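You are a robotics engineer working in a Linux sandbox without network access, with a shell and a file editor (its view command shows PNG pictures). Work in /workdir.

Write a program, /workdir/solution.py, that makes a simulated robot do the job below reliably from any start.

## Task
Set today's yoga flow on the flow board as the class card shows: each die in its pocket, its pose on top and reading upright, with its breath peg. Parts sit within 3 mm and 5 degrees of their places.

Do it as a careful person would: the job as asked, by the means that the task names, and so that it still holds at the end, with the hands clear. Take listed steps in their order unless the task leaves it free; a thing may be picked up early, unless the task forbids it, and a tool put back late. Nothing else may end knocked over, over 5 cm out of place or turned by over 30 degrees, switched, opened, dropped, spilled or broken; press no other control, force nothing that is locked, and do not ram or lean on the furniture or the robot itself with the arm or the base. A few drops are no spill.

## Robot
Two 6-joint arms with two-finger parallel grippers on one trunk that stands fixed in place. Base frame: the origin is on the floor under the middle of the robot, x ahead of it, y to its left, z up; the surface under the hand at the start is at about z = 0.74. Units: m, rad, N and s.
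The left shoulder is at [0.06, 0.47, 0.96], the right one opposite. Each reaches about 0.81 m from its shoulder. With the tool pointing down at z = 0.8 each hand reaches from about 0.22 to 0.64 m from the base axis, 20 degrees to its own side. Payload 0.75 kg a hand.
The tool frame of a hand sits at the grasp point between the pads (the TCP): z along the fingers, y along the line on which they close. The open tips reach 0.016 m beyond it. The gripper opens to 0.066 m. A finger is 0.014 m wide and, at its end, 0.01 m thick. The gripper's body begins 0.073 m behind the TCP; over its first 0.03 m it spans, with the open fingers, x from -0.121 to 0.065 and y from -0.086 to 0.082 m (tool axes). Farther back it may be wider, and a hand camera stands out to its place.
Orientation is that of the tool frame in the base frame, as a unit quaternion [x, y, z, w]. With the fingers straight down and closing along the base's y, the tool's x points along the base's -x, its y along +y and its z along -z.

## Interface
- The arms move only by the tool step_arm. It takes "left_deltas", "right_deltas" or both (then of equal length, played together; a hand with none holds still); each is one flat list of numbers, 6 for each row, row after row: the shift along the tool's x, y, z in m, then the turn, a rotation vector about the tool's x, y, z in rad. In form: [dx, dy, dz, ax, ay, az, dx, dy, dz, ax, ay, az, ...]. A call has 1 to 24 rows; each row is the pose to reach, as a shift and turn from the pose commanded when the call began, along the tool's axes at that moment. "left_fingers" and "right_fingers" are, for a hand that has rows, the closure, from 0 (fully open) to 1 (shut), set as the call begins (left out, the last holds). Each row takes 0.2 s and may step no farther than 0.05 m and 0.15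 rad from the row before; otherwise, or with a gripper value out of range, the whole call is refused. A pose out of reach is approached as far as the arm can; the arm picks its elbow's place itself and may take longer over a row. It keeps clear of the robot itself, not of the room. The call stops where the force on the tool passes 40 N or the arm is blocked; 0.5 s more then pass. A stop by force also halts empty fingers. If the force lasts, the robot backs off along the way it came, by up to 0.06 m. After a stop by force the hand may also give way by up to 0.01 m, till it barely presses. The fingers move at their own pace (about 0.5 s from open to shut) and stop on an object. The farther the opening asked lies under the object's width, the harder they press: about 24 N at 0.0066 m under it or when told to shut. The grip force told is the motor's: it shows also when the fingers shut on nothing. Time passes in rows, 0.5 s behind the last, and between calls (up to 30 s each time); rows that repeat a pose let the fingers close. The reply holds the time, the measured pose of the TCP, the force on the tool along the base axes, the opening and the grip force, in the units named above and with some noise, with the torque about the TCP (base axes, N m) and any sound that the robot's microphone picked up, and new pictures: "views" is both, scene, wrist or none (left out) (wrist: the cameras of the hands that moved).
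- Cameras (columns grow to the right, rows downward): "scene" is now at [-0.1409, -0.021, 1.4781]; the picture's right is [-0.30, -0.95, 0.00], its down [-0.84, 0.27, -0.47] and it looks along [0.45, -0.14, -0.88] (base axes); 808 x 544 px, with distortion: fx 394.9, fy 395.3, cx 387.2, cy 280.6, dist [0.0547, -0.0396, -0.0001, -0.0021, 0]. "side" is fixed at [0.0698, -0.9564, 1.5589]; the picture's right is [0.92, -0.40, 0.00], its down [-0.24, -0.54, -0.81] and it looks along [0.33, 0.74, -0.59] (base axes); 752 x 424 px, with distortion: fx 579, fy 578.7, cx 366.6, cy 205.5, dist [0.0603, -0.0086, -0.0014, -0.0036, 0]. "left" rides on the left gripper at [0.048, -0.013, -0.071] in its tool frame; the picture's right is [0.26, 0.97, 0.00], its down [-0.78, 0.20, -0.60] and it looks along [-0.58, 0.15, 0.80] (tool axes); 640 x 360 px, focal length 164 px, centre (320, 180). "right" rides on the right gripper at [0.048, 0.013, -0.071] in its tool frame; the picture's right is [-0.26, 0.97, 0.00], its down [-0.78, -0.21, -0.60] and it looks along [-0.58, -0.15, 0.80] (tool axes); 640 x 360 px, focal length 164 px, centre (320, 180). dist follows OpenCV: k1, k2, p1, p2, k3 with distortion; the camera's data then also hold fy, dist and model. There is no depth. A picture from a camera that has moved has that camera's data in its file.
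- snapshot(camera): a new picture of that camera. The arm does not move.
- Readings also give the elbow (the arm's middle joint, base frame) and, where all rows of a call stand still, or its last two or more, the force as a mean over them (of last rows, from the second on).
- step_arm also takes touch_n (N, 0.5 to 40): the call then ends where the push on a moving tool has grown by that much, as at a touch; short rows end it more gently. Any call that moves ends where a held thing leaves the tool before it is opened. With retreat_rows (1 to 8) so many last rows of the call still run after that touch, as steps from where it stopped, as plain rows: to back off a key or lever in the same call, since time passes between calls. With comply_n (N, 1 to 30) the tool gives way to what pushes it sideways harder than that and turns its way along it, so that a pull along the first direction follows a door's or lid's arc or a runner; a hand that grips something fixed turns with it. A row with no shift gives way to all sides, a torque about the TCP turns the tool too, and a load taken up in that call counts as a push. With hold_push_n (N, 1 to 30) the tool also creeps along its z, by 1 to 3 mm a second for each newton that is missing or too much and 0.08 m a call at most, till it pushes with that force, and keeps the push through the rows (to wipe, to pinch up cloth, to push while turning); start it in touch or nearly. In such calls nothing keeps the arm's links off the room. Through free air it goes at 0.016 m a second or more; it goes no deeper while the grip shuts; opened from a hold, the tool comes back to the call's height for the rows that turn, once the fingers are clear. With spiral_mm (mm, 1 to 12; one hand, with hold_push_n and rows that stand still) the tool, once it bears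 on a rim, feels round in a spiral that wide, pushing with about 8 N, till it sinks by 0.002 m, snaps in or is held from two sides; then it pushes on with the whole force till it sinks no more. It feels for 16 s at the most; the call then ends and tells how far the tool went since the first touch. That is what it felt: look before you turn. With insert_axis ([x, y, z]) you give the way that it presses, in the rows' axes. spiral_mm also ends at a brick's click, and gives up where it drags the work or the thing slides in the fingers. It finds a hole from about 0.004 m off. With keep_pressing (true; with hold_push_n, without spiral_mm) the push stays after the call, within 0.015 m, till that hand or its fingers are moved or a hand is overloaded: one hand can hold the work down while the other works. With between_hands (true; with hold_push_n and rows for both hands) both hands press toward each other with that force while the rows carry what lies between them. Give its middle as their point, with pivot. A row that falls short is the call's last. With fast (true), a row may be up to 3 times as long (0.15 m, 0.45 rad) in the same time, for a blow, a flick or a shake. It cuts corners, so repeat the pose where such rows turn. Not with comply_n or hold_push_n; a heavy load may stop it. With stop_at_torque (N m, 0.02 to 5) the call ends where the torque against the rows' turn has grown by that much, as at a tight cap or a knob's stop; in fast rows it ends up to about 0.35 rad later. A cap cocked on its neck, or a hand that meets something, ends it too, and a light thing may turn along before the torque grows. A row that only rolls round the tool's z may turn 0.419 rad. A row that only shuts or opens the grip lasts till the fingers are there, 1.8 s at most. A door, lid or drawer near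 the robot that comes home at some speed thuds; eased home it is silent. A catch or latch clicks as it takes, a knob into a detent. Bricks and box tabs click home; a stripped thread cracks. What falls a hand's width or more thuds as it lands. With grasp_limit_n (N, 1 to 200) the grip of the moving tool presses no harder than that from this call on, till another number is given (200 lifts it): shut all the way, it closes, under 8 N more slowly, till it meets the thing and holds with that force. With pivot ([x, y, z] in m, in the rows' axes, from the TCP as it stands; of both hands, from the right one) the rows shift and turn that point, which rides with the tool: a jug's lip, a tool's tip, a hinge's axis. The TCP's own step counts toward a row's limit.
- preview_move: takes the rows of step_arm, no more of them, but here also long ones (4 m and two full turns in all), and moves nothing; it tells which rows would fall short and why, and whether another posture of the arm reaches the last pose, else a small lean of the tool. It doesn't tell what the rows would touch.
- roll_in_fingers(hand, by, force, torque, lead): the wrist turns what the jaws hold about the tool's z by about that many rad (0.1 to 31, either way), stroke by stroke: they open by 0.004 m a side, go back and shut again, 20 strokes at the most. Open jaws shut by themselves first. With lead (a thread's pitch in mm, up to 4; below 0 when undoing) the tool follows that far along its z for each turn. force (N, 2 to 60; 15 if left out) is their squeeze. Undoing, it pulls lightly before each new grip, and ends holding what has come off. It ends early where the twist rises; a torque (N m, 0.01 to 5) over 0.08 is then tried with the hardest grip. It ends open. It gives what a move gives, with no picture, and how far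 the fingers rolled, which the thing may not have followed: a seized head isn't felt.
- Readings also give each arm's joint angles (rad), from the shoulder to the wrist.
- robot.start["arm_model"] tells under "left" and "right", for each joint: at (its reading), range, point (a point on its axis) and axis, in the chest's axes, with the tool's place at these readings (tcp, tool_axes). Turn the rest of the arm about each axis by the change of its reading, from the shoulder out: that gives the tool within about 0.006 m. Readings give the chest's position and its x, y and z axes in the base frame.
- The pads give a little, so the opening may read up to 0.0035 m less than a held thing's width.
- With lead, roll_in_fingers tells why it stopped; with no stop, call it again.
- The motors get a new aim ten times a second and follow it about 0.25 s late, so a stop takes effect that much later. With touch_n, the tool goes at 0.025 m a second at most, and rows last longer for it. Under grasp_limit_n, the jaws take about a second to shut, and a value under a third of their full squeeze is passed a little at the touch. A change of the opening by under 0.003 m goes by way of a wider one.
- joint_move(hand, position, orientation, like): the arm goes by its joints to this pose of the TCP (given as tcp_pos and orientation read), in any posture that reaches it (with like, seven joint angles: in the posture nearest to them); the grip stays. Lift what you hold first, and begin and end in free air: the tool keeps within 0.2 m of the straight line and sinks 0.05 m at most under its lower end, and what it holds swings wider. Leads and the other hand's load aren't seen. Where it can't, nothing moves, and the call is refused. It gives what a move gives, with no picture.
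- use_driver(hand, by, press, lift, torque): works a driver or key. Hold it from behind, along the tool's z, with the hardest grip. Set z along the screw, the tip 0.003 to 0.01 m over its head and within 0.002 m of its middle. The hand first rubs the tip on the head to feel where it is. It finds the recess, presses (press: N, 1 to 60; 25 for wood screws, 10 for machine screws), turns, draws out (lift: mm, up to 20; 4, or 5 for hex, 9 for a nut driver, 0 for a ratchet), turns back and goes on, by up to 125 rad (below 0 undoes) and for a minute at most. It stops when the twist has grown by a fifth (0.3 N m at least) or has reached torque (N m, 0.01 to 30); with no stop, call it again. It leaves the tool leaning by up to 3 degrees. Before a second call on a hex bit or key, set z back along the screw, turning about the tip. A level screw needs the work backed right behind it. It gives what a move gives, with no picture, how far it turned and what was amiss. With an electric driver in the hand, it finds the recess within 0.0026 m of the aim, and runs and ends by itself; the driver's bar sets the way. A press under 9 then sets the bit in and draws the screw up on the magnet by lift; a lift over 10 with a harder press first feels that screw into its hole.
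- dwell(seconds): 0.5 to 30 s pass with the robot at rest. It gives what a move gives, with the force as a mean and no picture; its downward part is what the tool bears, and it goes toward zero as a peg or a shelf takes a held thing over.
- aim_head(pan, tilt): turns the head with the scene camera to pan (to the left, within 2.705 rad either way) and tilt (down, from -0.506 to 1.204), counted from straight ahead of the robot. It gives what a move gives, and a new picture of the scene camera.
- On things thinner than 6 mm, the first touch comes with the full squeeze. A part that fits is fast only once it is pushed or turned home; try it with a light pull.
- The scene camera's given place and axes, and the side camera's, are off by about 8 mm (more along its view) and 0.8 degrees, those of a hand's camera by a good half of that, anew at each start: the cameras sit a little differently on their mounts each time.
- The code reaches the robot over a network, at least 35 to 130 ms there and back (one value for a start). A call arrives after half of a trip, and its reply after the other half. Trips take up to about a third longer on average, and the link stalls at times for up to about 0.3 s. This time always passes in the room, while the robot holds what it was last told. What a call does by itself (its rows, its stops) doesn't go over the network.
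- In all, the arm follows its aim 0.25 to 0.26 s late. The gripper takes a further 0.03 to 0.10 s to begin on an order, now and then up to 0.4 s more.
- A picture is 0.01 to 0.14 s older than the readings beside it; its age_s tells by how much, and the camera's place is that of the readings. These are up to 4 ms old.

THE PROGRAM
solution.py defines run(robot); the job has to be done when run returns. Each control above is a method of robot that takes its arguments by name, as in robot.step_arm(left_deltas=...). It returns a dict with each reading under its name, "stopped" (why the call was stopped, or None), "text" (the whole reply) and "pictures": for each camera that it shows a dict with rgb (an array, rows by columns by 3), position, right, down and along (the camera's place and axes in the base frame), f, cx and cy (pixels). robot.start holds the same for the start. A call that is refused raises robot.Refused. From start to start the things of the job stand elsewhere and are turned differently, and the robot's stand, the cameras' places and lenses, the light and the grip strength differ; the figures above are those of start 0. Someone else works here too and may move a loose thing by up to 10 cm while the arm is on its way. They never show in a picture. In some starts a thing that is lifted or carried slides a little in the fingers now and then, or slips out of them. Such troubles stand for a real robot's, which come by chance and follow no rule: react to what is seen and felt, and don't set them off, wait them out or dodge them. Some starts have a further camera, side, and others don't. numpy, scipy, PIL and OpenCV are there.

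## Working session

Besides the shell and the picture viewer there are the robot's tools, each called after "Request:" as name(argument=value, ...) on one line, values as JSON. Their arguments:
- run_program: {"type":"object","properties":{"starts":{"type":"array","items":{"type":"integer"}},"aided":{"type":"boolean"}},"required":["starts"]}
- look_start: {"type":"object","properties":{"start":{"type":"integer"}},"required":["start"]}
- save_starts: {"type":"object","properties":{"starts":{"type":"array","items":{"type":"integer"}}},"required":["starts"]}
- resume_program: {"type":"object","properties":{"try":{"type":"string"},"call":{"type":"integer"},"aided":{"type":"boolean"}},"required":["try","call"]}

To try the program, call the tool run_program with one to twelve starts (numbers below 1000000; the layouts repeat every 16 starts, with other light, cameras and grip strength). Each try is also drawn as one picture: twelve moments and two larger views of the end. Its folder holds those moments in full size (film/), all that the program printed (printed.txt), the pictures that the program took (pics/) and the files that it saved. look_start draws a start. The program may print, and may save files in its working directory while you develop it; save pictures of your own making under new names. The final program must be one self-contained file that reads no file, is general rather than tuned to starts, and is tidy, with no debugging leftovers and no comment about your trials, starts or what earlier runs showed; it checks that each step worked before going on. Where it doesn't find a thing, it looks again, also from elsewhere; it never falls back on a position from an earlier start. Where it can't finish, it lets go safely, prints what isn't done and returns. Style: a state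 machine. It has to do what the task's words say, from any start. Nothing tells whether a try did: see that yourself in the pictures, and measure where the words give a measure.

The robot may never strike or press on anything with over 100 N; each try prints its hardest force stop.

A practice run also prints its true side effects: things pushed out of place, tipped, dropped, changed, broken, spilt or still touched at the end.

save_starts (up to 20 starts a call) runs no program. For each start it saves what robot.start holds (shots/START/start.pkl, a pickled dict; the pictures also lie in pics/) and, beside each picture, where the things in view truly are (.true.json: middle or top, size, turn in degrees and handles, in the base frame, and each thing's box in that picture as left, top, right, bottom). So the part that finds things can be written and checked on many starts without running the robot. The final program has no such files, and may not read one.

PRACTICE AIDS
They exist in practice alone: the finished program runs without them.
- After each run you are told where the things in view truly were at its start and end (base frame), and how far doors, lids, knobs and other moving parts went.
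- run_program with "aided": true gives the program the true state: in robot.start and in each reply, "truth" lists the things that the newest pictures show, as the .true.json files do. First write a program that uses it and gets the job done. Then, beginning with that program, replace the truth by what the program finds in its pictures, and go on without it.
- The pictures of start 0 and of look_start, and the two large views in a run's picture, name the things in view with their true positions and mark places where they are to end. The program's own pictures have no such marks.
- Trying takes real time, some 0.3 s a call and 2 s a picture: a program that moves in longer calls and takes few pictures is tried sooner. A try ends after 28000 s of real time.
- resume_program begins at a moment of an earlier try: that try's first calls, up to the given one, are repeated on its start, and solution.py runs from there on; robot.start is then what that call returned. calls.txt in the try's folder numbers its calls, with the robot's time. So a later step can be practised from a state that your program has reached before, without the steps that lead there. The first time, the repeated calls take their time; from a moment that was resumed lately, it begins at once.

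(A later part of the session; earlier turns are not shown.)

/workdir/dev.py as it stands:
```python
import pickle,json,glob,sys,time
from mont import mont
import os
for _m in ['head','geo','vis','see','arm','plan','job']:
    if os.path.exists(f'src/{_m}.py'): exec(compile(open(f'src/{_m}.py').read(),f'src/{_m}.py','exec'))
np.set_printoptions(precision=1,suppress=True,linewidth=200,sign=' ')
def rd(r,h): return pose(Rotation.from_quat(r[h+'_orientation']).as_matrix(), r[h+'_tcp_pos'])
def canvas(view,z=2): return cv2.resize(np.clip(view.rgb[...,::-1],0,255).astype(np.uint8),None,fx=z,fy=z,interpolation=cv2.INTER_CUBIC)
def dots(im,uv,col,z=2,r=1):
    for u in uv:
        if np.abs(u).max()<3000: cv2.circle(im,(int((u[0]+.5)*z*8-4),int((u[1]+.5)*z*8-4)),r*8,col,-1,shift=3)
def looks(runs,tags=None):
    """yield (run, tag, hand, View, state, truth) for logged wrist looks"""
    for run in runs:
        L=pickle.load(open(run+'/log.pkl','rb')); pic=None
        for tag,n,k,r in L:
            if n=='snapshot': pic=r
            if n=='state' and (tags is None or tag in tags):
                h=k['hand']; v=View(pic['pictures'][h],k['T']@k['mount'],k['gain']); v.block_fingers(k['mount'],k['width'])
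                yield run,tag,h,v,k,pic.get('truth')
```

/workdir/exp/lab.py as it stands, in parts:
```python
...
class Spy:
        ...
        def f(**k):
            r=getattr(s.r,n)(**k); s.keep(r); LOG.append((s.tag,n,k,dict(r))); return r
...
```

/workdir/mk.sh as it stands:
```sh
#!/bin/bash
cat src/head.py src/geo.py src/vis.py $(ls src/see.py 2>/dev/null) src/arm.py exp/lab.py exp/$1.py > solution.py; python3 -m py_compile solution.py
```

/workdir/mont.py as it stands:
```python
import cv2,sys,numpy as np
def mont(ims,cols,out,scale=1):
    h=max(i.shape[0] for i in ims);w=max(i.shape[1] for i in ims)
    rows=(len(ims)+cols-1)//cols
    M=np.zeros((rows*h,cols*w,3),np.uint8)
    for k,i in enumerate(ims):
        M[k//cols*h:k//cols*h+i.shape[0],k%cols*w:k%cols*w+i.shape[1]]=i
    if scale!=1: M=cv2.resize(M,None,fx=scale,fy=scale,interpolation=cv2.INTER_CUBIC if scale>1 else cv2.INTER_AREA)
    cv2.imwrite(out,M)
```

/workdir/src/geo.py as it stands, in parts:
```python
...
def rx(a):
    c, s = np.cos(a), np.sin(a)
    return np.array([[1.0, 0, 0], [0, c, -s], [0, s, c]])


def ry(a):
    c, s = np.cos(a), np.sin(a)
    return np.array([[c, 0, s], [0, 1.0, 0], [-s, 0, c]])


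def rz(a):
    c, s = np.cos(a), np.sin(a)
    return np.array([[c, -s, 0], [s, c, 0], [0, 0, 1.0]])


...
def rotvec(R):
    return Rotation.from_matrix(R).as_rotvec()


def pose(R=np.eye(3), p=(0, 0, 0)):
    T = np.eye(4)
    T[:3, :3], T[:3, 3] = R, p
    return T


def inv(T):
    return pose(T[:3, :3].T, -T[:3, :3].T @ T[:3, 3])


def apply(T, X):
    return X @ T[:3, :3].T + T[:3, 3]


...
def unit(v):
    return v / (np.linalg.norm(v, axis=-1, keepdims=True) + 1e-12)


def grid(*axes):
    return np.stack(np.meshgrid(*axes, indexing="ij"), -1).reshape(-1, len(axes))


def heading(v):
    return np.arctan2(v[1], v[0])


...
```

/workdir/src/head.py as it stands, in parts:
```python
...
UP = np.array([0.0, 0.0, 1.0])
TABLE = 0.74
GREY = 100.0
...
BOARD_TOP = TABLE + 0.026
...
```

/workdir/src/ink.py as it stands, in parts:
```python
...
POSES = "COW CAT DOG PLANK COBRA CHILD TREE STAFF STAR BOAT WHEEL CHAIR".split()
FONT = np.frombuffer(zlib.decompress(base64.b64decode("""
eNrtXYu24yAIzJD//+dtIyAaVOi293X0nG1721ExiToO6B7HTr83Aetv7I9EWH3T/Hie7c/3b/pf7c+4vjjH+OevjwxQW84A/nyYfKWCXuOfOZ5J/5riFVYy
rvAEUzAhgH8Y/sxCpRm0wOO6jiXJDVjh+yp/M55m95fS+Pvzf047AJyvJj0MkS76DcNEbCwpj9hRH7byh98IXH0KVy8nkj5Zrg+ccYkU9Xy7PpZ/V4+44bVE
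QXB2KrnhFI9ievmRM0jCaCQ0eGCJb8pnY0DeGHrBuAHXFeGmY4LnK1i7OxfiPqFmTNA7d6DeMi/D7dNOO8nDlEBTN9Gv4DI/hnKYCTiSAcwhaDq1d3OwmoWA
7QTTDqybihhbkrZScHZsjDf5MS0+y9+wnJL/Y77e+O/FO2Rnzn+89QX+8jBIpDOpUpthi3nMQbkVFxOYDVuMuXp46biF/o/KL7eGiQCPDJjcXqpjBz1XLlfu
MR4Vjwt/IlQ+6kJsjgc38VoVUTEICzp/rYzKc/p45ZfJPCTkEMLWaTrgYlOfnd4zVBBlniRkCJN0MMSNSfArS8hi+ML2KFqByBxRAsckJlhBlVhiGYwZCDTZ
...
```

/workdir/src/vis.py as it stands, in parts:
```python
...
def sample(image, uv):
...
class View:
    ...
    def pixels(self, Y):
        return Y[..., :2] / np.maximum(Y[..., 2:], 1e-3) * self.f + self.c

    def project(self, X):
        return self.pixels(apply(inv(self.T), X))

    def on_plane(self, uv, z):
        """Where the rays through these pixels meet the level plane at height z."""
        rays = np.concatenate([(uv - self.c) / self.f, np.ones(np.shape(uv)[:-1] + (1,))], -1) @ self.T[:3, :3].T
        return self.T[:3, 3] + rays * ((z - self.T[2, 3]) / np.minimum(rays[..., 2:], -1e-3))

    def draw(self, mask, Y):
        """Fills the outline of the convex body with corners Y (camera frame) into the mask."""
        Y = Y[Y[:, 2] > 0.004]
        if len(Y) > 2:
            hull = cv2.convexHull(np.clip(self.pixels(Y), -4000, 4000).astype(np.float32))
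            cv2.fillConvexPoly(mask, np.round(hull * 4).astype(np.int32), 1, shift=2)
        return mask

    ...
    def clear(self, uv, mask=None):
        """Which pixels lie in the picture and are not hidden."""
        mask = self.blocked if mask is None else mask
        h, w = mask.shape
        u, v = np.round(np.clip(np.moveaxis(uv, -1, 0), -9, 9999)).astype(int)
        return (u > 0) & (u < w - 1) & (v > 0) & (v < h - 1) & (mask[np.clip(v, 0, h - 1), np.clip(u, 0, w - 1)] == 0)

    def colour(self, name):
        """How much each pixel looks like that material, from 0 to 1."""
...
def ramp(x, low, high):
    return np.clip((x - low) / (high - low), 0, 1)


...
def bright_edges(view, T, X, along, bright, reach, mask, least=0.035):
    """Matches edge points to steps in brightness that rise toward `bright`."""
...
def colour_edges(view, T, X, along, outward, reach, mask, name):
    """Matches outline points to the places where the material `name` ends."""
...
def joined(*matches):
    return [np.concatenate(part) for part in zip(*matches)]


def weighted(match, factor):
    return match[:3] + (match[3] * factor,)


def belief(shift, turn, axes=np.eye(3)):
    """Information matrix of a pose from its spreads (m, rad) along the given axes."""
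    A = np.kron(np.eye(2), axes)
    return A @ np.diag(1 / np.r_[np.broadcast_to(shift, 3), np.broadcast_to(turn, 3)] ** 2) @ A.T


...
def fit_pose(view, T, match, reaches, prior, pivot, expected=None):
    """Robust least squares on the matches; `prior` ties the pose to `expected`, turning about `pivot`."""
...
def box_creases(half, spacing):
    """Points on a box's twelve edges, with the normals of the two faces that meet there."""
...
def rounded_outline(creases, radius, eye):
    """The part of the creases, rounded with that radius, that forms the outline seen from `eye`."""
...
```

View /workdir/v/a.png

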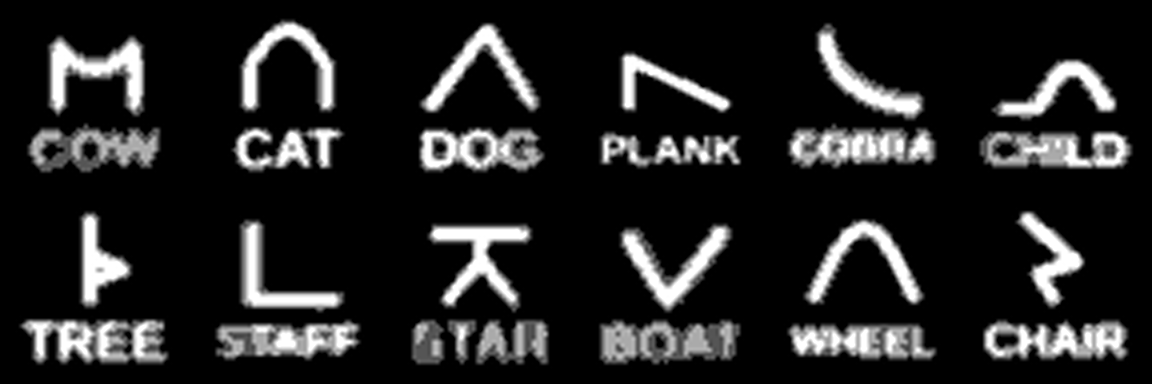

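```bash
cd /workdir; sed -i "s/\['head','geo','vis','see','arm','plan','job'\]/['head','ink','geo','vis','see','arm','plan','job']/" dev.py; sed -i 's#src/head.py src/geo.py#src/head.py src/ink.py src/geo.py#' mk.sh
cat >> src/head.py <<'E'
DIE_HALF, DIE_ROUND, POCKET_DEPTH = 0.02, 0.002, 0.010
HEAD_RADIUS, HEAD_HALF, HEAD_ROUND, STEM_RADIUS, STEM_END = 0.009, 0.010, 0.0015, 0.004, -0.021
DICE = {"green": ("COW", "STAFF", "TREE"), "purple": ("CAT", "STAR", "BOAT"), "red": ("DOG", "WHEEL", "CHAIR"),
        "yellow": ("PLANK", "TREE", "STAR"), "teal": ("COBRA", "BOAT", "WHEEL"), "black": ("CHILD", "CHAIR", "STAFF")}
BREATHS = ("blue", "orange")
WORK_AREA = np.array([[0.17, -0.37], [0.74, 0.58]])
E
cat > src/see.py <<'E'


# ---------------------------------------------------------------- dice

# A face's frame holds its right, its up and its normal. Opposite faces show the same pose.
FACES = [np.eye(3), rx(np.pi)] + [rz(k * np.pi / 2) @ np.roll(np.eye(3), 1, 0) for k in range(4)]
FACE_POSE = (0, 0, 1, 2, 1, 2)
TURNS = [np.round(rz(k * np.pi / 2) @ face.T) for face in FACES for k in range(4)]
DIE_CREASES = box_creases(np.full(3, DIE_HALF - DIE_ROUND), 0.003)
DIE_CORNERS = grid(*[(-DIE_HALF, DIE_HALF)] * 3)
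FACE_CELLS = grid(*[np.linspace(-0.017, 0.017, 24)] * 2)


def printed(name, xy, blur):
    """Ink of a pose at points of its face, blurred by so many metres."""
    cell = 2 * DIE_HALF / FONT.shape[1]
    face = cv2.GaussianBlur(FONT[POSES.index(name)], (0, 0), blur / cell)
    return sample(face, (xy * [1, -1] + DIE_HALF) / cell - 0.5)


def stroke_edges(name):
    """Points on the outline of a pose's figure, with the direction into the ink."""
    xy = grid(np.arange(-0.018, 0.018, 0.0002), np.arange(-0.006, 0.018, 0.0002))
    xy = xy[np.abs(printed(name, xy, 0.0005) - 0.5) < 0.04]
    xy = xy[np.unique(np.round(xy / 0.0025), axis=0, return_index=True)[1]]
    slope = [printed(name, xy + d, 0.0008) - printed(name, xy - d, 0.0008) for d in 0.0004 * np.eye(2)]
    return np.c_[xy, np.full(len(xy), DIE_HALF)], unit(np.c_[slope[0], slope[1], np.zeros(len(xy))])


STROKES = {name: stroke_edges(name) for name in POSES}


def ink_level(rgb, colour):
    return -rgb[..., :2].mean(-1) if colour == "yellow" else rgb.min(-1)


def normalised(rows, floor=1e-6):
    rows = rows - rows.mean(-1, keepdims=True)
    return rows / np.sqrt((rows ** 2).sum(-1, keepdims=True) + floor ** 2 * rows.shape[-1])


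def facing(T, least):
    """The faces of a die at pose T (camera frame) that show, with the cosine of their slant."""
    eye = inv(T)[:3, 3]
    slants = [unit(eye - DIE_HALF * face[:, 2]) @ face[:, 2] for face in FACES]
    return [(k, slant) for k, slant in enumerate(slants) if slant > least]


def ink_score(view, T, colour, mask):
    """How well the faces in view show the poses that this die would show there, up to 1."""
    total = weights = 0.0
    for k, slant in facing(T, 0.15):
        uv = view.pixels(apply(T, np.c_[FACE_CELLS, np.full(len(FACE_CELLS), DIE_HALF)] @ FACES[k].T))
        free = view.clear(uv, mask)
        if free.mean() > 0.3:
            blur = max(0.0006, 0.7 * T[2, 3] / view.f[0] / np.sqrt(slant))
            wanted = printed(DICE[colour][FACE_POSE[k]], FACE_CELLS[free], blur)
            weight = free.mean() * slant ** 1.5
            total += weight * normalised(wanted) @ normalised(ink_level(sample(view.rgb, uv[free]), colour), 0.02 * GREY)
            weights += weight
    return total / (weights + 0.02)


def die_matches(view, colour, mask):
    def match(T, reach):
        outline = rounded_outline(DIE_CREASES, DIE_ROUND, inv(T)[:3, 3])
        if colour == "black":
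            found = [weighted(bright_edges(view, T, *outline, reach, mask, 0.06), 0.5)]
        else:
            found = [colour_edges(view, T, *outline, reach, mask, colour)]
        for k, _ in facing(T, 0.3) if T[2, 3] < 0.0016 * view.f[0] else []:
            X, into = (part @ FACES[k].T for part in STROKES[DICE[colour][FACE_POSE[k]]])
            bright = -into if colour == "yellow" else into
            found.append(bright_edges(view, T, X, np.cross(into, FACES[k][:, 2]), bright, reach, mask, 0.05))
        return joined(*found)
    return match


def die_guesses(view, colour, height, allowed, count):
    """Poses of a die whose top face, at that height, matches the picture best."""
    cell = 0.002
    xs, ys = (np.arange(low, high, cell) for low, high in WORK_AREA.T)
    points = grid(xs, ys, [height]).reshape(len(xs), len(ys), 3)
    Y = apply(inv(view.T), points)
    uv = view.pixels(Y)
    shown = view.clear(uv) & (Y[..., 2] > 0.02) & (view.T[2, 3] - height > 0.25 * np.linalg.norm(Y, axis=-1))
    rgb = sample(view.rgb, uv)
    level = ink_level(rgb, colour)
    if colour == "black":
        ink = cv2.dilate(level, np.ones((13, 13), np.uint8))
        own = ramp(rgb.max(-1), 0.72 * ink, 0.55 * ink) * ramp(rgb.max(-1) - level, 0.22 * ink, 0.12 * ink)
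    else:
        own = sample(view.colour(colour), uv)
    gate = cv2.blur(own * shown, (17, 17), borderType=cv2.BORDER_CONSTANT) * allowed(points)
    places = np.argwhere(gate[9:-9, 9:-9] > 0.25) + 9
    disc = grid(*[np.arange(-9, 10)] * 2)
    disc = disc[np.linalg.norm(disc, axis=1) < 9.3]
    patches = normalised(level[tuple(np.moveaxis(places[:, None] + disc, -1, 0))], 0.04 * GREY)
    if not len(places):
        return []
    blur = max(0.001, 0.8 * np.median(Y[..., 2][tuple(places.T)]) / view.f[0])
    turns = [rz(yaw) @ FACES[k].T for k in (0, 2, 3) for yaw in np.arange(48) * np.pi / 24]
    wanted = [printed(name, np.concatenate([disc * cell @ rz(yaw)[:2, :2] for yaw in np.arange(48) * np.pi / 24]), blur)
              for name in DICE[colour]]
    scores = patches @ normalised(np.reshape(wanted, (len(turns), -1))).T * ramp(gate[tuple(places.T)], 0.1, 0.45)[:, None]
    guesses = []
    for _ in range(count):
        i, k = np.unravel_index(scores.argmax(), scores.shape)
        if scores[i, k] > 0.35:
            guesses.append((scores[i, k], pose(turns[k], points[tuple(places[i])] - DIE_HALF * UP)))
        scores[np.abs(places - places[i]).max(1) < 3] = 0
    return guesses


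def resting_belief(view, shift, turn):
    return belief(shift, turn, view.T[:3, :3].T)


def find_die(view, colour, levels):
    """The die's pose in the base frame and its score. `levels` are heights it may rest on, each with where that holds."""
    best = (0.0, None)
    for floor, allowed in levels:
        for _, W in die_guesses(view, colour, floor + 2 * DIE_HALF, allowed, 3):
            T = inv(view.T) @ W
            loose = 1 if floor == TABLE else 3
            prior = resting_belief(view, (0.006, 0.006, 0.002 * loose), (0.02 * loose, 0.02 * loose, 0.15))
            fit = fit_pose(view, T, die_matches(view, colour, view.blocked), (3, 3, 2, 2), prior, T[:3, 3])
            score, k = max((ink_score(view, fit.T @ pose(turn), colour, view.blocked), k) for k, turn in enumerate(TURNS))
            score *= ramp(fit.support, 0.2, 0.6)
            if score > best[0]:
                best = (score, view.T @ fit.T @ pose(TURNS[k]))
    return best


# ---------------------------------------------------------------- pegs

RING = np.array([rz(a)[:, 0] for a in np.arange(28) * np.pi / 14])
HEAD_CORNERS = np.concatenate([RING * r + z * UP for r, z in (
    (HEAD_RADIUS, HEAD_ROUND - HEAD_HALF), (HEAD_RADIUS, HEAD_HALF - HEAD_ROUND),
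    (HEAD_RADIUS - HEAD_ROUND, -HEAD_HALF), (HEAD_RADIUS - HEAD_ROUND, HEAD_HALF))])
STEM_CORNERS = np.concatenate([RING * STEM_RADIUS + z * UP for z in (-HEAD_HALF, STEM_END)])


def cylinder_outline(radius, low, high, rounding, eye):
    """Outline of an upright cylinder with rounded rims, seen from `eye`."""
    core = radius - rounding
    ends = np.repeat([[0, 0, -1.0], [0, 0, 1.0]], len(RING), 0)
    ring = np.tile(RING, (2, 1))
    parts = [rounded_outline((ring * core + np.where(ends < 0, low + rounding, high - rounding) * UP, ring, ends), rounding, eye)]
    if np.hypot(*eye[:2]) > 1.5 * radius:
        heights = np.linspace(low + rounding, high - rounding, 10)[1:-1, None] * UP
        for side in (-1, 1):
            n = rz(heading(eye) + side * np.arccos(radius / np.hypot(*eye[:2])))[:, 0]
            parts.append((n * radius + heights, np.tile(UP, (8, 1)), np.tile(n, (8, 1))))
    return joined(*parts)


def peg_matches(view, colour, mask):
    def match(T, reach):
        outline = cylinder_outline(HEAD_RADIUS, -HEAD_HALF, HEAD_HALF, HEAD_ROUND, inv(T)[:3, 3])
        return colour_edges(view, T, *outline, reach, mask, colour)
    return match


def peg_masks(view, T):
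    """The pixels of a peg's head and of as much of its stem as shows."""
    head, stem = (view.draw(np.zeros_like(view.blocked), apply(T, corners)) for corners in (HEAD_CORNERS, STEM_CORNERS))
    return (head & ~stem, stem) if inv(T)[2, 3] < -HEAD_HALF else (head, stem & ~head)


def peg_score(view, T, colour, mask):
    """How well a peg at this pose covers its colour and no more, with a little for a stem that looks like wood."""
    head, stem = peg_masks(view, T)
    left, top, w, h = cv2.boundingRect(head | stem)
    if w * h == 0:
        return 0.0
    reach = 1 + int(0.002 * view.f[0] / T[2, 3])
    window = np.s_[max(0, top - reach):top + h + reach, max(0, left - reach):left + w + reach]
    head, stem, free, own = head[window], stem[window], mask[window] == 0, view.colour(colour)[window]
    near = (cv2.dilate(head, np.ones((2 * reach + 1,) * 2, np.uint8)) > 0) & free
    overlap = (own * head)[near].sum() / (np.maximum(own, head)[near].sum() + 0.15 * (head > free).sum() + 1)
    wood = (view.colour("wood")[window] - own)[(stem > 0) & free]
    return overlap + 0.15 * (wood - 0.3).sum() / (len(wood) + 0.1 * head.sum() + 1)


def peg_attitudes(floor):
    """The ways a peg can rest: on its stem, seated, on its head or on its side."""
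    yield np.eye(3), floor - STEM_END
    if floor == BOARD_TOP:
        yield np.eye(3), floor + HEAD_HALF
    yield rx(np.pi), floor + HEAD_HALF
    for yaw in np.arange(6) * np.pi / 6:
        yield rz(yaw) @ ry(np.pi / 2), floor + HEAD_RADIUS


def peg_blobs(view, colour):
    """Middles of the patches of that colour, each with its inner radius in pixels and the size of the whole patch."""
    own = ((view.colour(colour) > 0.45) & (view.blocked == 0)).astype(np.uint8)
    own = cv2.morphologyEx(own, cv2.MORPH_CLOSE, np.ones((3, 3), np.uint8))
    _, labels, stats, _ = cv2.connectedComponentsWithStats(own)
    depth = cv2.GaussianBlur(cv2.distanceTransform(own, cv2.DIST_L2, 5), (0, 0), 1)
    for _ in range(40):
        _, radius, _, (u, v) = cv2.minMaxLoc(depth)
        if radius < 1.2:
            return
        area = stats[labels[v, u], cv2.CC_STAT_AREA]
        yield np.array([u, v], float), radius + 0.8, area
        cv2.circle(depth, (u, v), int(1.6 * radius + 3), 0, -1)
        if area > 40 * (radius + 0.8) ** 2 or radius > 45:
            depth[labels == labels[v, u]] = 0


def find_pegs(view, colour, levels, upright=False):
    """Scores and poses (base frame) of the pegs of that colour, the best first."""
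    pegs = []
    for uv, radius, area in peg_blobs(view, colour):
        best = (0.0, None)
        for floor, allowed in levels:
            for R, height in peg_attitudes(floor):
                W = pose(R, view.on_plane(uv, height))
                T = inv(view.T) @ W
                size = HEAD_RADIUS * view.f[0] / T[2, 3]
                if upright and R[2, 2] < 0.5 or not (0.4 < radius / size < 1.7 and area < 25 * size ** 2 and allowed(W[:3, 3])):
                    continue
                prior = resting_belief(view, (0.006, 0.006, 0.0012), (0.02, 0.02, 0.3))
                reach = int(np.clip(0.4 * size, 2, 7))
                fit = fit_pose(view, T, peg_matches(view, colour, view.blocked), (reach, reach, 2), prior, T[:3, 3])
                for T in [fit.T] + [fit.T @ pose(rx(np.pi))] * (abs(R[2, 2]) < 0.5):
                    W = view.T @ T
                    score = peg_score(view, T, colour, view.blocked) - 0.02 * (R[2, 2] < 0.5) - 10 * abs(W[2, 3] - height)
                    if score > best[0]:
                        best = (score, W)
        if best[0] > 0.45:
            pegs.append(best)
    kept = []
    for score, W in sorted(pegs, key=lambda peg: -peg[0]):
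        if all(np.linalg.norm(W[:2, 3] - other[:2, 3]) > 0.015 for _, other in kept):
            kept.append((score, W))
    return kept
E
cat > t22.py <<'E'
from dev import *
inarea=lambda p:((p[...,:2]>WORK_AREA[0])&(p[...,:2]<WORK_AREA[1])).all(-1)
LV=[(TABLE,inarea)]; bad=[]; rows=[]; prow=[]; tt=0; n=0
R0={'green':FACES[3].T,'red':FACES[2].T,'teal':FACES[3].T,'black':FACES[2].T}
for run,tag,h,v,k,truth in looks(sorted(glob.glob('runs/008_*')),['close']):
    for t in truth:
        name=t['name'].split()[0]; c=np.array(t['centre']); Y=apply(inv(v.T),c); d=np.linalg.norm(Y)
        if 'die' in t['name'] and Y[2]>.03 and d<.25:
            vis=v.clear(v.pixels(apply(inv(v.T),c+DIE_CORNERS*[.8,.8,0]+[0,0,.02]))).mean()
            if vis<.7: continue
            t0=time.time(); s,W=find_die(v,name,LV); tt+=time.time()-t0; n+=1
            if W is None: rows.append((name,d,0,99,99,99,0,0)); bad.append((v,c,None)); continue
            Rr=rz(np.radians(t['yaw'])).T@W[:3,:3]; k=np.argmax([np.trace(T.T@Rr) for T in TURNS]); e=np.degrees(rotvec(Rr@TURNS[k].T))
            rows.append((name,d,s,np.linalg.norm(W[:2,3]-c[:2])*1e3,(W[2,3]-c[2])*1e3,e[2],np.hypot(*e[:2]),k))
            if s<.6 or rows[-1][3]>5: bad.append((v,c,W))
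    for col in BREATHS:
        P=find_pegs(v,col,LV); T=[t for t in truth if t['name'].startswith(col+' breath')]
        for t in T:
            c=np.array(t['centre']); Y=apply(inv(v.T),c); d=np.linalg.norm(Y)
            if d>.22 or Y[2]<.03 or v.clear(v.pixels(apply(inv(v.T),c+HEAD_CORNERS+[0,0,.006]))).mean()<.9: continue
            m=[(np.linalg.norm(apply(W,UP*-.0055)[:2]-c[:2])*1e3,s,W) for s,W in P]; m=min(m,key=lambda x:x[0]) if m else (99,0,np.eye(4))
            ti=np.degrees(np.arccos(m[2][2,2])); prow.append((d,m[1],m[0],abs(ti-t['tilt'])))
            if m[0]>4 or abs(ti-t['tilt'])>10 or t['tilt']>45: print('peg',run[-2:],col,'d %.2f s %.2f err %.1f tilt %d/%d'%(d,m[1],m[0],ti,t['tilt']),np.degrees(heading(m[2][:3,2])).round(),t['yaw'])
        for s,W in P:
            if min([np.linalg.norm(W[:2,3]-t['centre'][:2]) for t in T]+[1])>.02: print('false peg',run[-2:],col,round(s,2),W[:3,3]*1e3)
print('die time',tt/n)
for nm in DICE:
    r=np.array([x[1:] for x in rows if x[0]==nm]); ok=r[:,2]<5
    print(nm,len(r),ok.sum(),'score',np.percentile(r[ok,1],[5,50])*100,'bad scores',r[~ok,1]*100,'xy',r[ok,2].mean().round(1),'z',r[ok,3].mean().round(1),r[ok,3].std().round(1),'yaw',r[ok,4].std().round(1),'tilt',r[ok,5].mean().round(1),np.unique(r[ok,6],return_counts=True))
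p=np.array(prow); print(len(p),np.percentile(p[:,1],[2,10,50])*100,np.percentile(p[:,2],[50,90]))
ims=[]
for v,c,W in bad[:24]:
    im=canvas(v,1); u=v.project(c).astype(int)
    if W is not None: dots(im,v.project(apply(W,DIE_CORNERS)),(0,255,0),1)
    ims.append(cv2.getRectSubPix(im,(110,110),tuple(map(float,u))))
if ims: mont(ims,8,'v/a.png',1.5)
E
python3 t22.py
```

```text
Traceback (most recent call last):
  File "/workdir/t22.py", line 17, in <module>
    P=find_pegs(v,col,LV); T=[t for t in truth if t['name'].startswith(col+' breath')]
  File "src/see.py", line 228, in find_pegs
    for T in [fit.T] + [fit.T @ pose(rx(np.pi))] * (abs(R[2, 2]) < 0.5):
                       ~~~~~~~~~~~~~~~~~~~~~~~~~~^~~~~~~~~~~~~~~~~~~~~~
TypeError: can't multiply sequence by non-int of type 'numpy.bool'
```

```bash
cd /workdir; sed -i 's/for T in \[fit.T\] + \[fit.T @ pose(rx(np.pi))\] \* (abs(R\[2, 2\]) < 0.5):/for T in [fit.T, fit.T @ pose(rx(np.pi))] if abs(R[2, 2]) < 0.5 else [fit.T]:/' src/see.py; python3 t22.py
```

```text
peg 16 orange d 0.19 s 0.78 err 11.3 tilt 89/0 141.0 -14.0
false peg 16 orange 0.75 [ 500.  -318.8  749.1]
peg 16 blue d 0.21 s 0.79 err 17.5 tilt 90/0 13.0 177.0
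false peg 16 blue 0.68 [ 606.2 -267.3  749.5]
false peg 16 orange 0.6 [ 173.3   69.9  749.1]
false peg 16 orange 0.53 [ 181.7   42.6  749. ]
peg 16 blue d 0.20 s 0.82 err 15.4 tilt 89/0 113.0 -143.0
false peg 16 orange 0.54 [ 213.5  138.9  748.9]
false peg 16 blue 0.52 [ 619.6 -260.9  748.8]
false peg 16 orange 0.69 [ 298.2 -320.   749.3]
false peg 16 orange 0.57 [ 512.5 -308.5  749.3]
false peg 16 orange 0.55 [ 458.7  134.2  748.9]
peg 16 orange d 0.20 s 0.80 err 12.2 tilt 89/0 108.0 -14.0
false peg 16 orange 0.52 [ 499.5 -311.8  749.1]
false peg 16 orange 0.51 [ 210.3  266.4  749.9]
false peg 16 orange 0.48 [ 291.4 -321.6  748.9]
false peg 16 blue 0.53 [ 620.  -255.6  749.4]
false peg 16 orange 0.75 [ 442.9  143.2  749.1]
false peg 16 orange 0.64 [ 518.7 -308.3  749.2]
false peg 17 orange 0.7 [ 385.  -139.   749.9]
peg 17 blue d 0.22 s 0.77 err 14.8 tilt 90/0 172.0 96.0
peg 17 orange d 0.15 s 0.55 err 5.2 tilt 179/0 32.0 39.0
false peg 17 orange 0.84 [ 324.5   86.8  749. ]
false peg 17 blue 0.81 [ 565.3 -143.   749. ]
false peg 17 orange 0.74 [ 660.4 -107.7  748.9]
peg 17 orange d 0.19 s 0.83 err 15.3 tilt 89/0 -144.0 -110.0
peg 17 orange d 0.18 s 0.82 err 15.3 tilt 89/0 -64.0 -110.0
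peg 17 blue d 0.19 s 0.84 err 17.3 tilt 89/0 31.0 -102.0
false peg 17 blue 0.71 [ 555.6 -147.7  748.8]
peg 17 orange d 0.17 s 0.67 err 8.3 tilt 179/0 120.0 -110.0
peg 19 orange d 0.19 s 0.75 err 18.5 tilt 90/0 16.0 -118.0
false peg 19 orange 0.62 [ 271.1  111.   749. ]
peg 19 blue d 0.19 s 0.82 err 16.6 tilt 90/0 -29.0 -165.0
false peg 19 orange 0.78 [ 280.6  261.6  749. ]
false peg 19 orange 0.62 [ 277.7   99.1  761.1]
false peg 19 orange 0.6 [ 256.2  135.6  761.1]
false peg 19 orange 0.56 [ 242.3  173.4  748.9]
false peg 19 orange 0.48 [503.2 -86.  748.9]
peg 19 blue d 0.16 s 0.63 err 46.2 tilt 0/0 138.0 -165.0
false peg 19 blue 0.45 [ 375.  -207.9  749.1]
peg 19 blue d 0.19 s 0.69 err 21.8 tilt 90/0 94.0 -165.0
false peg 19 orange 0.58 [318.9 -26.6 750. ]
false peg 19 blue 0.61 [ 373.4 -212.1  748.7]
peg 19 orange d 0.17 s 0.77 err 16.5 tilt 90/0 54.0 -118.0
peg 19 blue d 0.18 s 0.78 err 16.0 tilt 89/0 85.0 -114.0
peg 19 blue d 0.19 s 0.70 err 17.2 tilt 90/0 60.0 -165.0
peg 19 orange d 0.17 s 0.53 err 124.8 tilt 0/0 -105.0 -164.0
false peg 19 orange 0.72 [ 553.6 -213.7  749.1]
false peg 19 orange 0.53 [ 191.2  177.3  761. ]
peg 19 blue d 0.20 s 0.79 err 15.6 tilt 89/0 -29.0 -165.0
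false peg 19 orange 0.74 [ 274.9  260.2  749.1]
false peg 20 blue 0.7 [ 570.3 -106.5  748.9]
false peg 20 orange 0.68 [291.7 -16.  748.9]
false peg 20 blue 0.47 [ 505.8 -161.2  749.3]
false peg 20 blue 0.46 [ 582.5 -121.1  748.5]
false peg 20 orange 0.68 [306.9 -25.3 748.8]
false peg 20 orange 0.45 [ 330.5 -153.6  749.2]
peg 20 orange d 0.16 s 0.80 err 15.7 tilt 89/0 -154.0 -7.0
false peg 20 orange 0.71 [299.1 -12.1 749.7]
false peg 20 blue 0.69 [ 567.1 -117.6  749.5]
false peg 20 blue 0.49 [ 493.6 -180.4  748.8]
false peg 20 orange 0.54 [282.8 -27.9 749.1]
peg 20 orange d 0.16 s 0.79 err 13.5 tilt 89/0 -150.0 -7.0
peg 20 orange d 0.16 s 0.79 err 14.1 tilt 89/0 136.0 -7.0
peg 20 orange d 0.20 s 0.75 err 16.1 tilt 89/0 42.0 76.0
peg 20 blue d 0.19 s 0.77 err 23.5 tilt 90/0 159.0 -72.0
peg 20 blue d 0.21 s 0.77 err 14.6 tilt 90/0 119.0 -171.0
peg 22 blue d 0.17 s 0.59 err 61.6 tilt 0/0 76.0 -168.0
false peg 22 orange 0.73 [451.1 -74.1 749.1]
false peg 22 orange 0.46 [ 473.   121.1  749. ]
peg 22 blue d 0.18 s 0.47 err 4.6 tilt 179/0 9.0 151.0
peg 22 blue d 0.21 s 0.62 err 5.0 tilt 0/0 15.0 -177.0
peg 22 blue d 0.21 s 0.64 err 14.5 tilt 89/0 9.0 -168.0
peg 22 blue d 0.18 s 0.73 err 16.1 tilt 90/0 -160.0 151.0
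peg 22 blue d 0.16 s 0.71 err 58.4 tilt 0/0 -170.0 -168.0
peg 22 blue d 0.20 s 0.72 err 14.9 tilt 90/0 -166.0 -177.0
false peg 22 blue 0.75 [ 349.3   39.5  749. ]
false peg 22 blue 0.64 [ 383.4  150.9  749. ]
false peg 22 orange 0.74 [453.9 -71.3 748.6]
peg 23 orange d 0.18 s 0.88 err 2.4 tilt 89/90 -90.0 -180.0
peg 23 orange d 0.19 s 0.80 err 21.3 tilt 90/0 -60.0 -131.0
false peg 23 orange 0.46 [ 372.4 -136.3  749. ]
peg 23 orange d 0.16 s 0.75 err 4.7 tilt 0/90 132.0 -180.0
false peg 23 orange 0.75 [ 233.5 -130.2  749. ]
peg 23 blue d 0.16 s 0.68 err 4.0 tilt 0/0 130.0 -165.0
peg 23 orange d 0.16 s 0.73 err 2.8 tilt 89/90 -89.0 -180.0
false peg 23 orange 0.73 [ 420.8   69.2  748.8]
peg 23 blue d 0.16 s 0.80 err 11.8 tilt 89/0 -40.0 58.0
peg 23 blue d 0.15 s 0.67 err 15.0 tilt 90/0 -83.0 -165.0
peg 23 orange d 0.17 s 0.89 err 1.2 tilt 90/90 -89.0 -180.0
peg 23 orange d 0.17 s 0.63 err 6.0 tilt 0/90 -50.0 -180.0
peg 23 blue d 0.18 s 0.81 err 14.6 tilt 90/0 -50.0 58.0
peg 23 blue d 0.17 s 0.84 err 13.7 tilt 89/0 -65.0 -165.0
peg 23 orange d 0.18 s 0.89 err 1.4 tilt 89/90 -90.0 -180.0
peg 23 orange d 0.21 s 0.81 err 20.1 tilt 90/0 -57.0 -131.0
false peg 23 orange 0.47 [ 374.6 -138.3  750. ]
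peg 23 blue d 0.17 s 0.78 err 23.1 tilt 90/0 -157.0 -7.0
peg 23 orange d 0.14 s 0.86 err 1.9 tilt 90/90 -89.0 -180.0
peg 25 orange d 0.20 s 0.57 err 8.1 tilt 179/0 -44.0 134.0
false peg 25 orange 0.74 [372.1  -4.6 749.1]
false peg 25 orange 0.57 [ 502.3 -152.   749.1]
false peg 25 orange 0.47 [348.8 -15.1 749. ]
false peg 25 blue 0.64 [ 290.8 -115.   749.4]
peg 25 orange d 0.22 s 0.54 err 1.8 tilt 89/0 -100.0 134.0
false peg 25 orange 0.76 [349.7  -4.6 748.9]
false peg 25 orange 0.55 [ 590.6 -352.6  761. ]
false peg 25 orange 0.49 [368.9 -13.  750. ]
false peg 25 orange 0.71 [343.4  -9.8 749.9]
false peg 25 blue 0.75 [ 395.1 -168.3  748.9]
false peg 25 blue 0.5 [ 297.6 -121.1  748.9]
false peg 25 orange 0.5 [356.7  -9.9 749. ]
peg 25 orange d 0.17 s 0.81 err 14.6 tilt 89/0 58.0 -29.0
false peg 25 orange 0.6 [ 501.1 -159.2  749.9]
false peg 25 orange 0.54 [354.3 -10.  748.9]
false peg 25 blue 0.47 [ 371.8 -182.5  750. ]
false peg 25 orange 0.46 [569.9 -32.9 749. ]
false peg 25 orange 0.46 [491.9 -25.  749. ]
peg 30 orange d 0.20 s 0.81 err 14.5 tilt 90/0 -154.0 -97.0
false peg 30 orange 0.72 [ 648.    98.1  749.2]
false peg 30 orange 0.78 [ 314.  -185.6  749. ]
false peg 30 orange 0.67 [ 647.9   83.6  750. ]
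false peg 30 blue 0.58 [ 536.4 -301.3  748.9]
false peg 30 blue 0.75 [ 257.5 -111.5  749.1]
false peg 30 blue 0.53 [ 331.1 -309.1  748.8]
peg 30 orange d 0.19 s 0.88 err 15.3 tilt 89/0 151.0 -97.0
false peg 30 orange 0.71 [ 313.9 -177.8  749.1]
peg 30 orange d 0.21 s 0.63 err 8.4 tilt 0/0 -173.0 -97.0
false peg 30 blue 0.66 [ 518.6 -282.8  748.9]
false peg 30 orange 0.81 [ 649.9  102.2  748.9]
false peg 30 orange 0.48 [ 334.6 -163.5  749. ]
false peg 30 orange 0.74 [ 648.7   88.9  749. ]
false peg 30 blue 0.75 [ 263.3 -112.2  749.1]
false peg 30 blue 0.5 [ 335.9 -312.   749.1]
false peg 30 blue 0.46 [ 522.8 -293.5  749. ]
false peg 30 orange 0.84 [ 654.5   89.1  750.4]
false peg 30 orange 0.78 [ 320.8 -176.4  749. ]
die time 0.29076579911368233
green 35 35 score [ 84.2  92.8] bad scores [] xy 1.7 z 0.4 0.8 yaw 0.6 tilt 0.3 (array([ 14.,  22.]), array([ 20,  15]))
purple 20 20 score [ 89.6  94. ] bad scores [] xy 1.9 z 0.2 0.8 yaw 0.6 tilt 0.3 (array([ 0.,  4.]), array([ 18,   2]))
red 46 45 score [ 84.2  93.1] bad scores [ 93.6] xy 1.4 z 0.2 0.8 yaw 0.6 tilt 0.4 (array([  8.,  16.]), array([  6,  39]))
yellow 21 21 score [ 78.3  86.9] bad scores [] xy 1.8 z -0.3 1.0 yaw 0.4 tilt 0.4 (array([ 0.,  4.]), array([ 16,   5]))
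teal 21 20 score [ 87.   92.4] bad scores [ 83.5] xy 1.7 z -0.5 1.0 yaw 0.6 tilt 0.3 (array([ 14.,  22.]), array([ 13,   7]))
black 32 31 score [ 69.1  93.2] bad scores [ 0.] xy 1.5 z -0.1 0.7 yaw 2.9 tilt 0.2 (array([ 11.,  19.]), array([ 22,   9]))
109 [ 53.   63.4  78.6] [  2.7  17.4]
```

```bash
cd /workdir; cat > t23.py <<'E'
from dev import *
ims=[]
for run,tag,h,v,k,truth in looks(['runs/005_start0'],['lift','low','grasp','hover']):
    if .012<k['width']<.04 and len(ims)<4:
        u=v.pixels(apply(inv(k['mount']),np.array([.004,0,.014]))); ims.append(cv2.resize(cv2.getRectSubPix(canvas(v,1),(70,70),tuple(u)),None,fx=5,fy=5,interpolation=cv2.INTER_CUBIC))
c=[]
for run,tag,h,v,k,truth in looks(sorted(glob.glob('runs/008_*')),['close']):
    for t in truth:
        if 'breath' in t['name'] and t['tilt']<5:
            W=pose(p=t['centre'][:2]+[.761]); T=inv(v.T)@W
            if T[2,3]>.03 and v.clear(v.pixels(apply(T,HEAD_CORNERS*1.3))).all() and np.linalg.norm(T[:3,3])<.2:
                c.append((np.linalg.norm(T[:3,3])*(.3+abs(inv(T)[2,3])/np.linalg.norm(T[:3,3])),v,T,t['name'].split()[0]))
c.sort(key=lambda x:x[0])
for _,v,T,col in c[:8]:
    f=fit_pose(v,T,peg_matches(v,col,v.blocked),(5,4,2),resting_belief(v,(.006,.006,.0005),(.005,.005,.3)),T[:3,3])
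    im=canvas(v,7); dots(im,v.pixels(apply(f.T,cylinder_outline(HEAD_RADIUS,-HEAD_HALF,HEAD_HALF,HEAD_ROUND,inv(f.T)[:3,3])[0])),(0,255,0),7); dots(im,v.pixels(apply(f.T,cylinder_outline(STEM_RADIUS,STEM_END,-HEAD_HALF,0.0005,inv(f.T)[:3,3])[0])),(255,255,0),7)
    ims.append(cv2.getRectSubPix(im,(350,350),tuple(v.pixels(T[:3,3])*7)))
mont(ims,4,'v/a.png')
E
python3 t23.py
```

```text
(no output)
```

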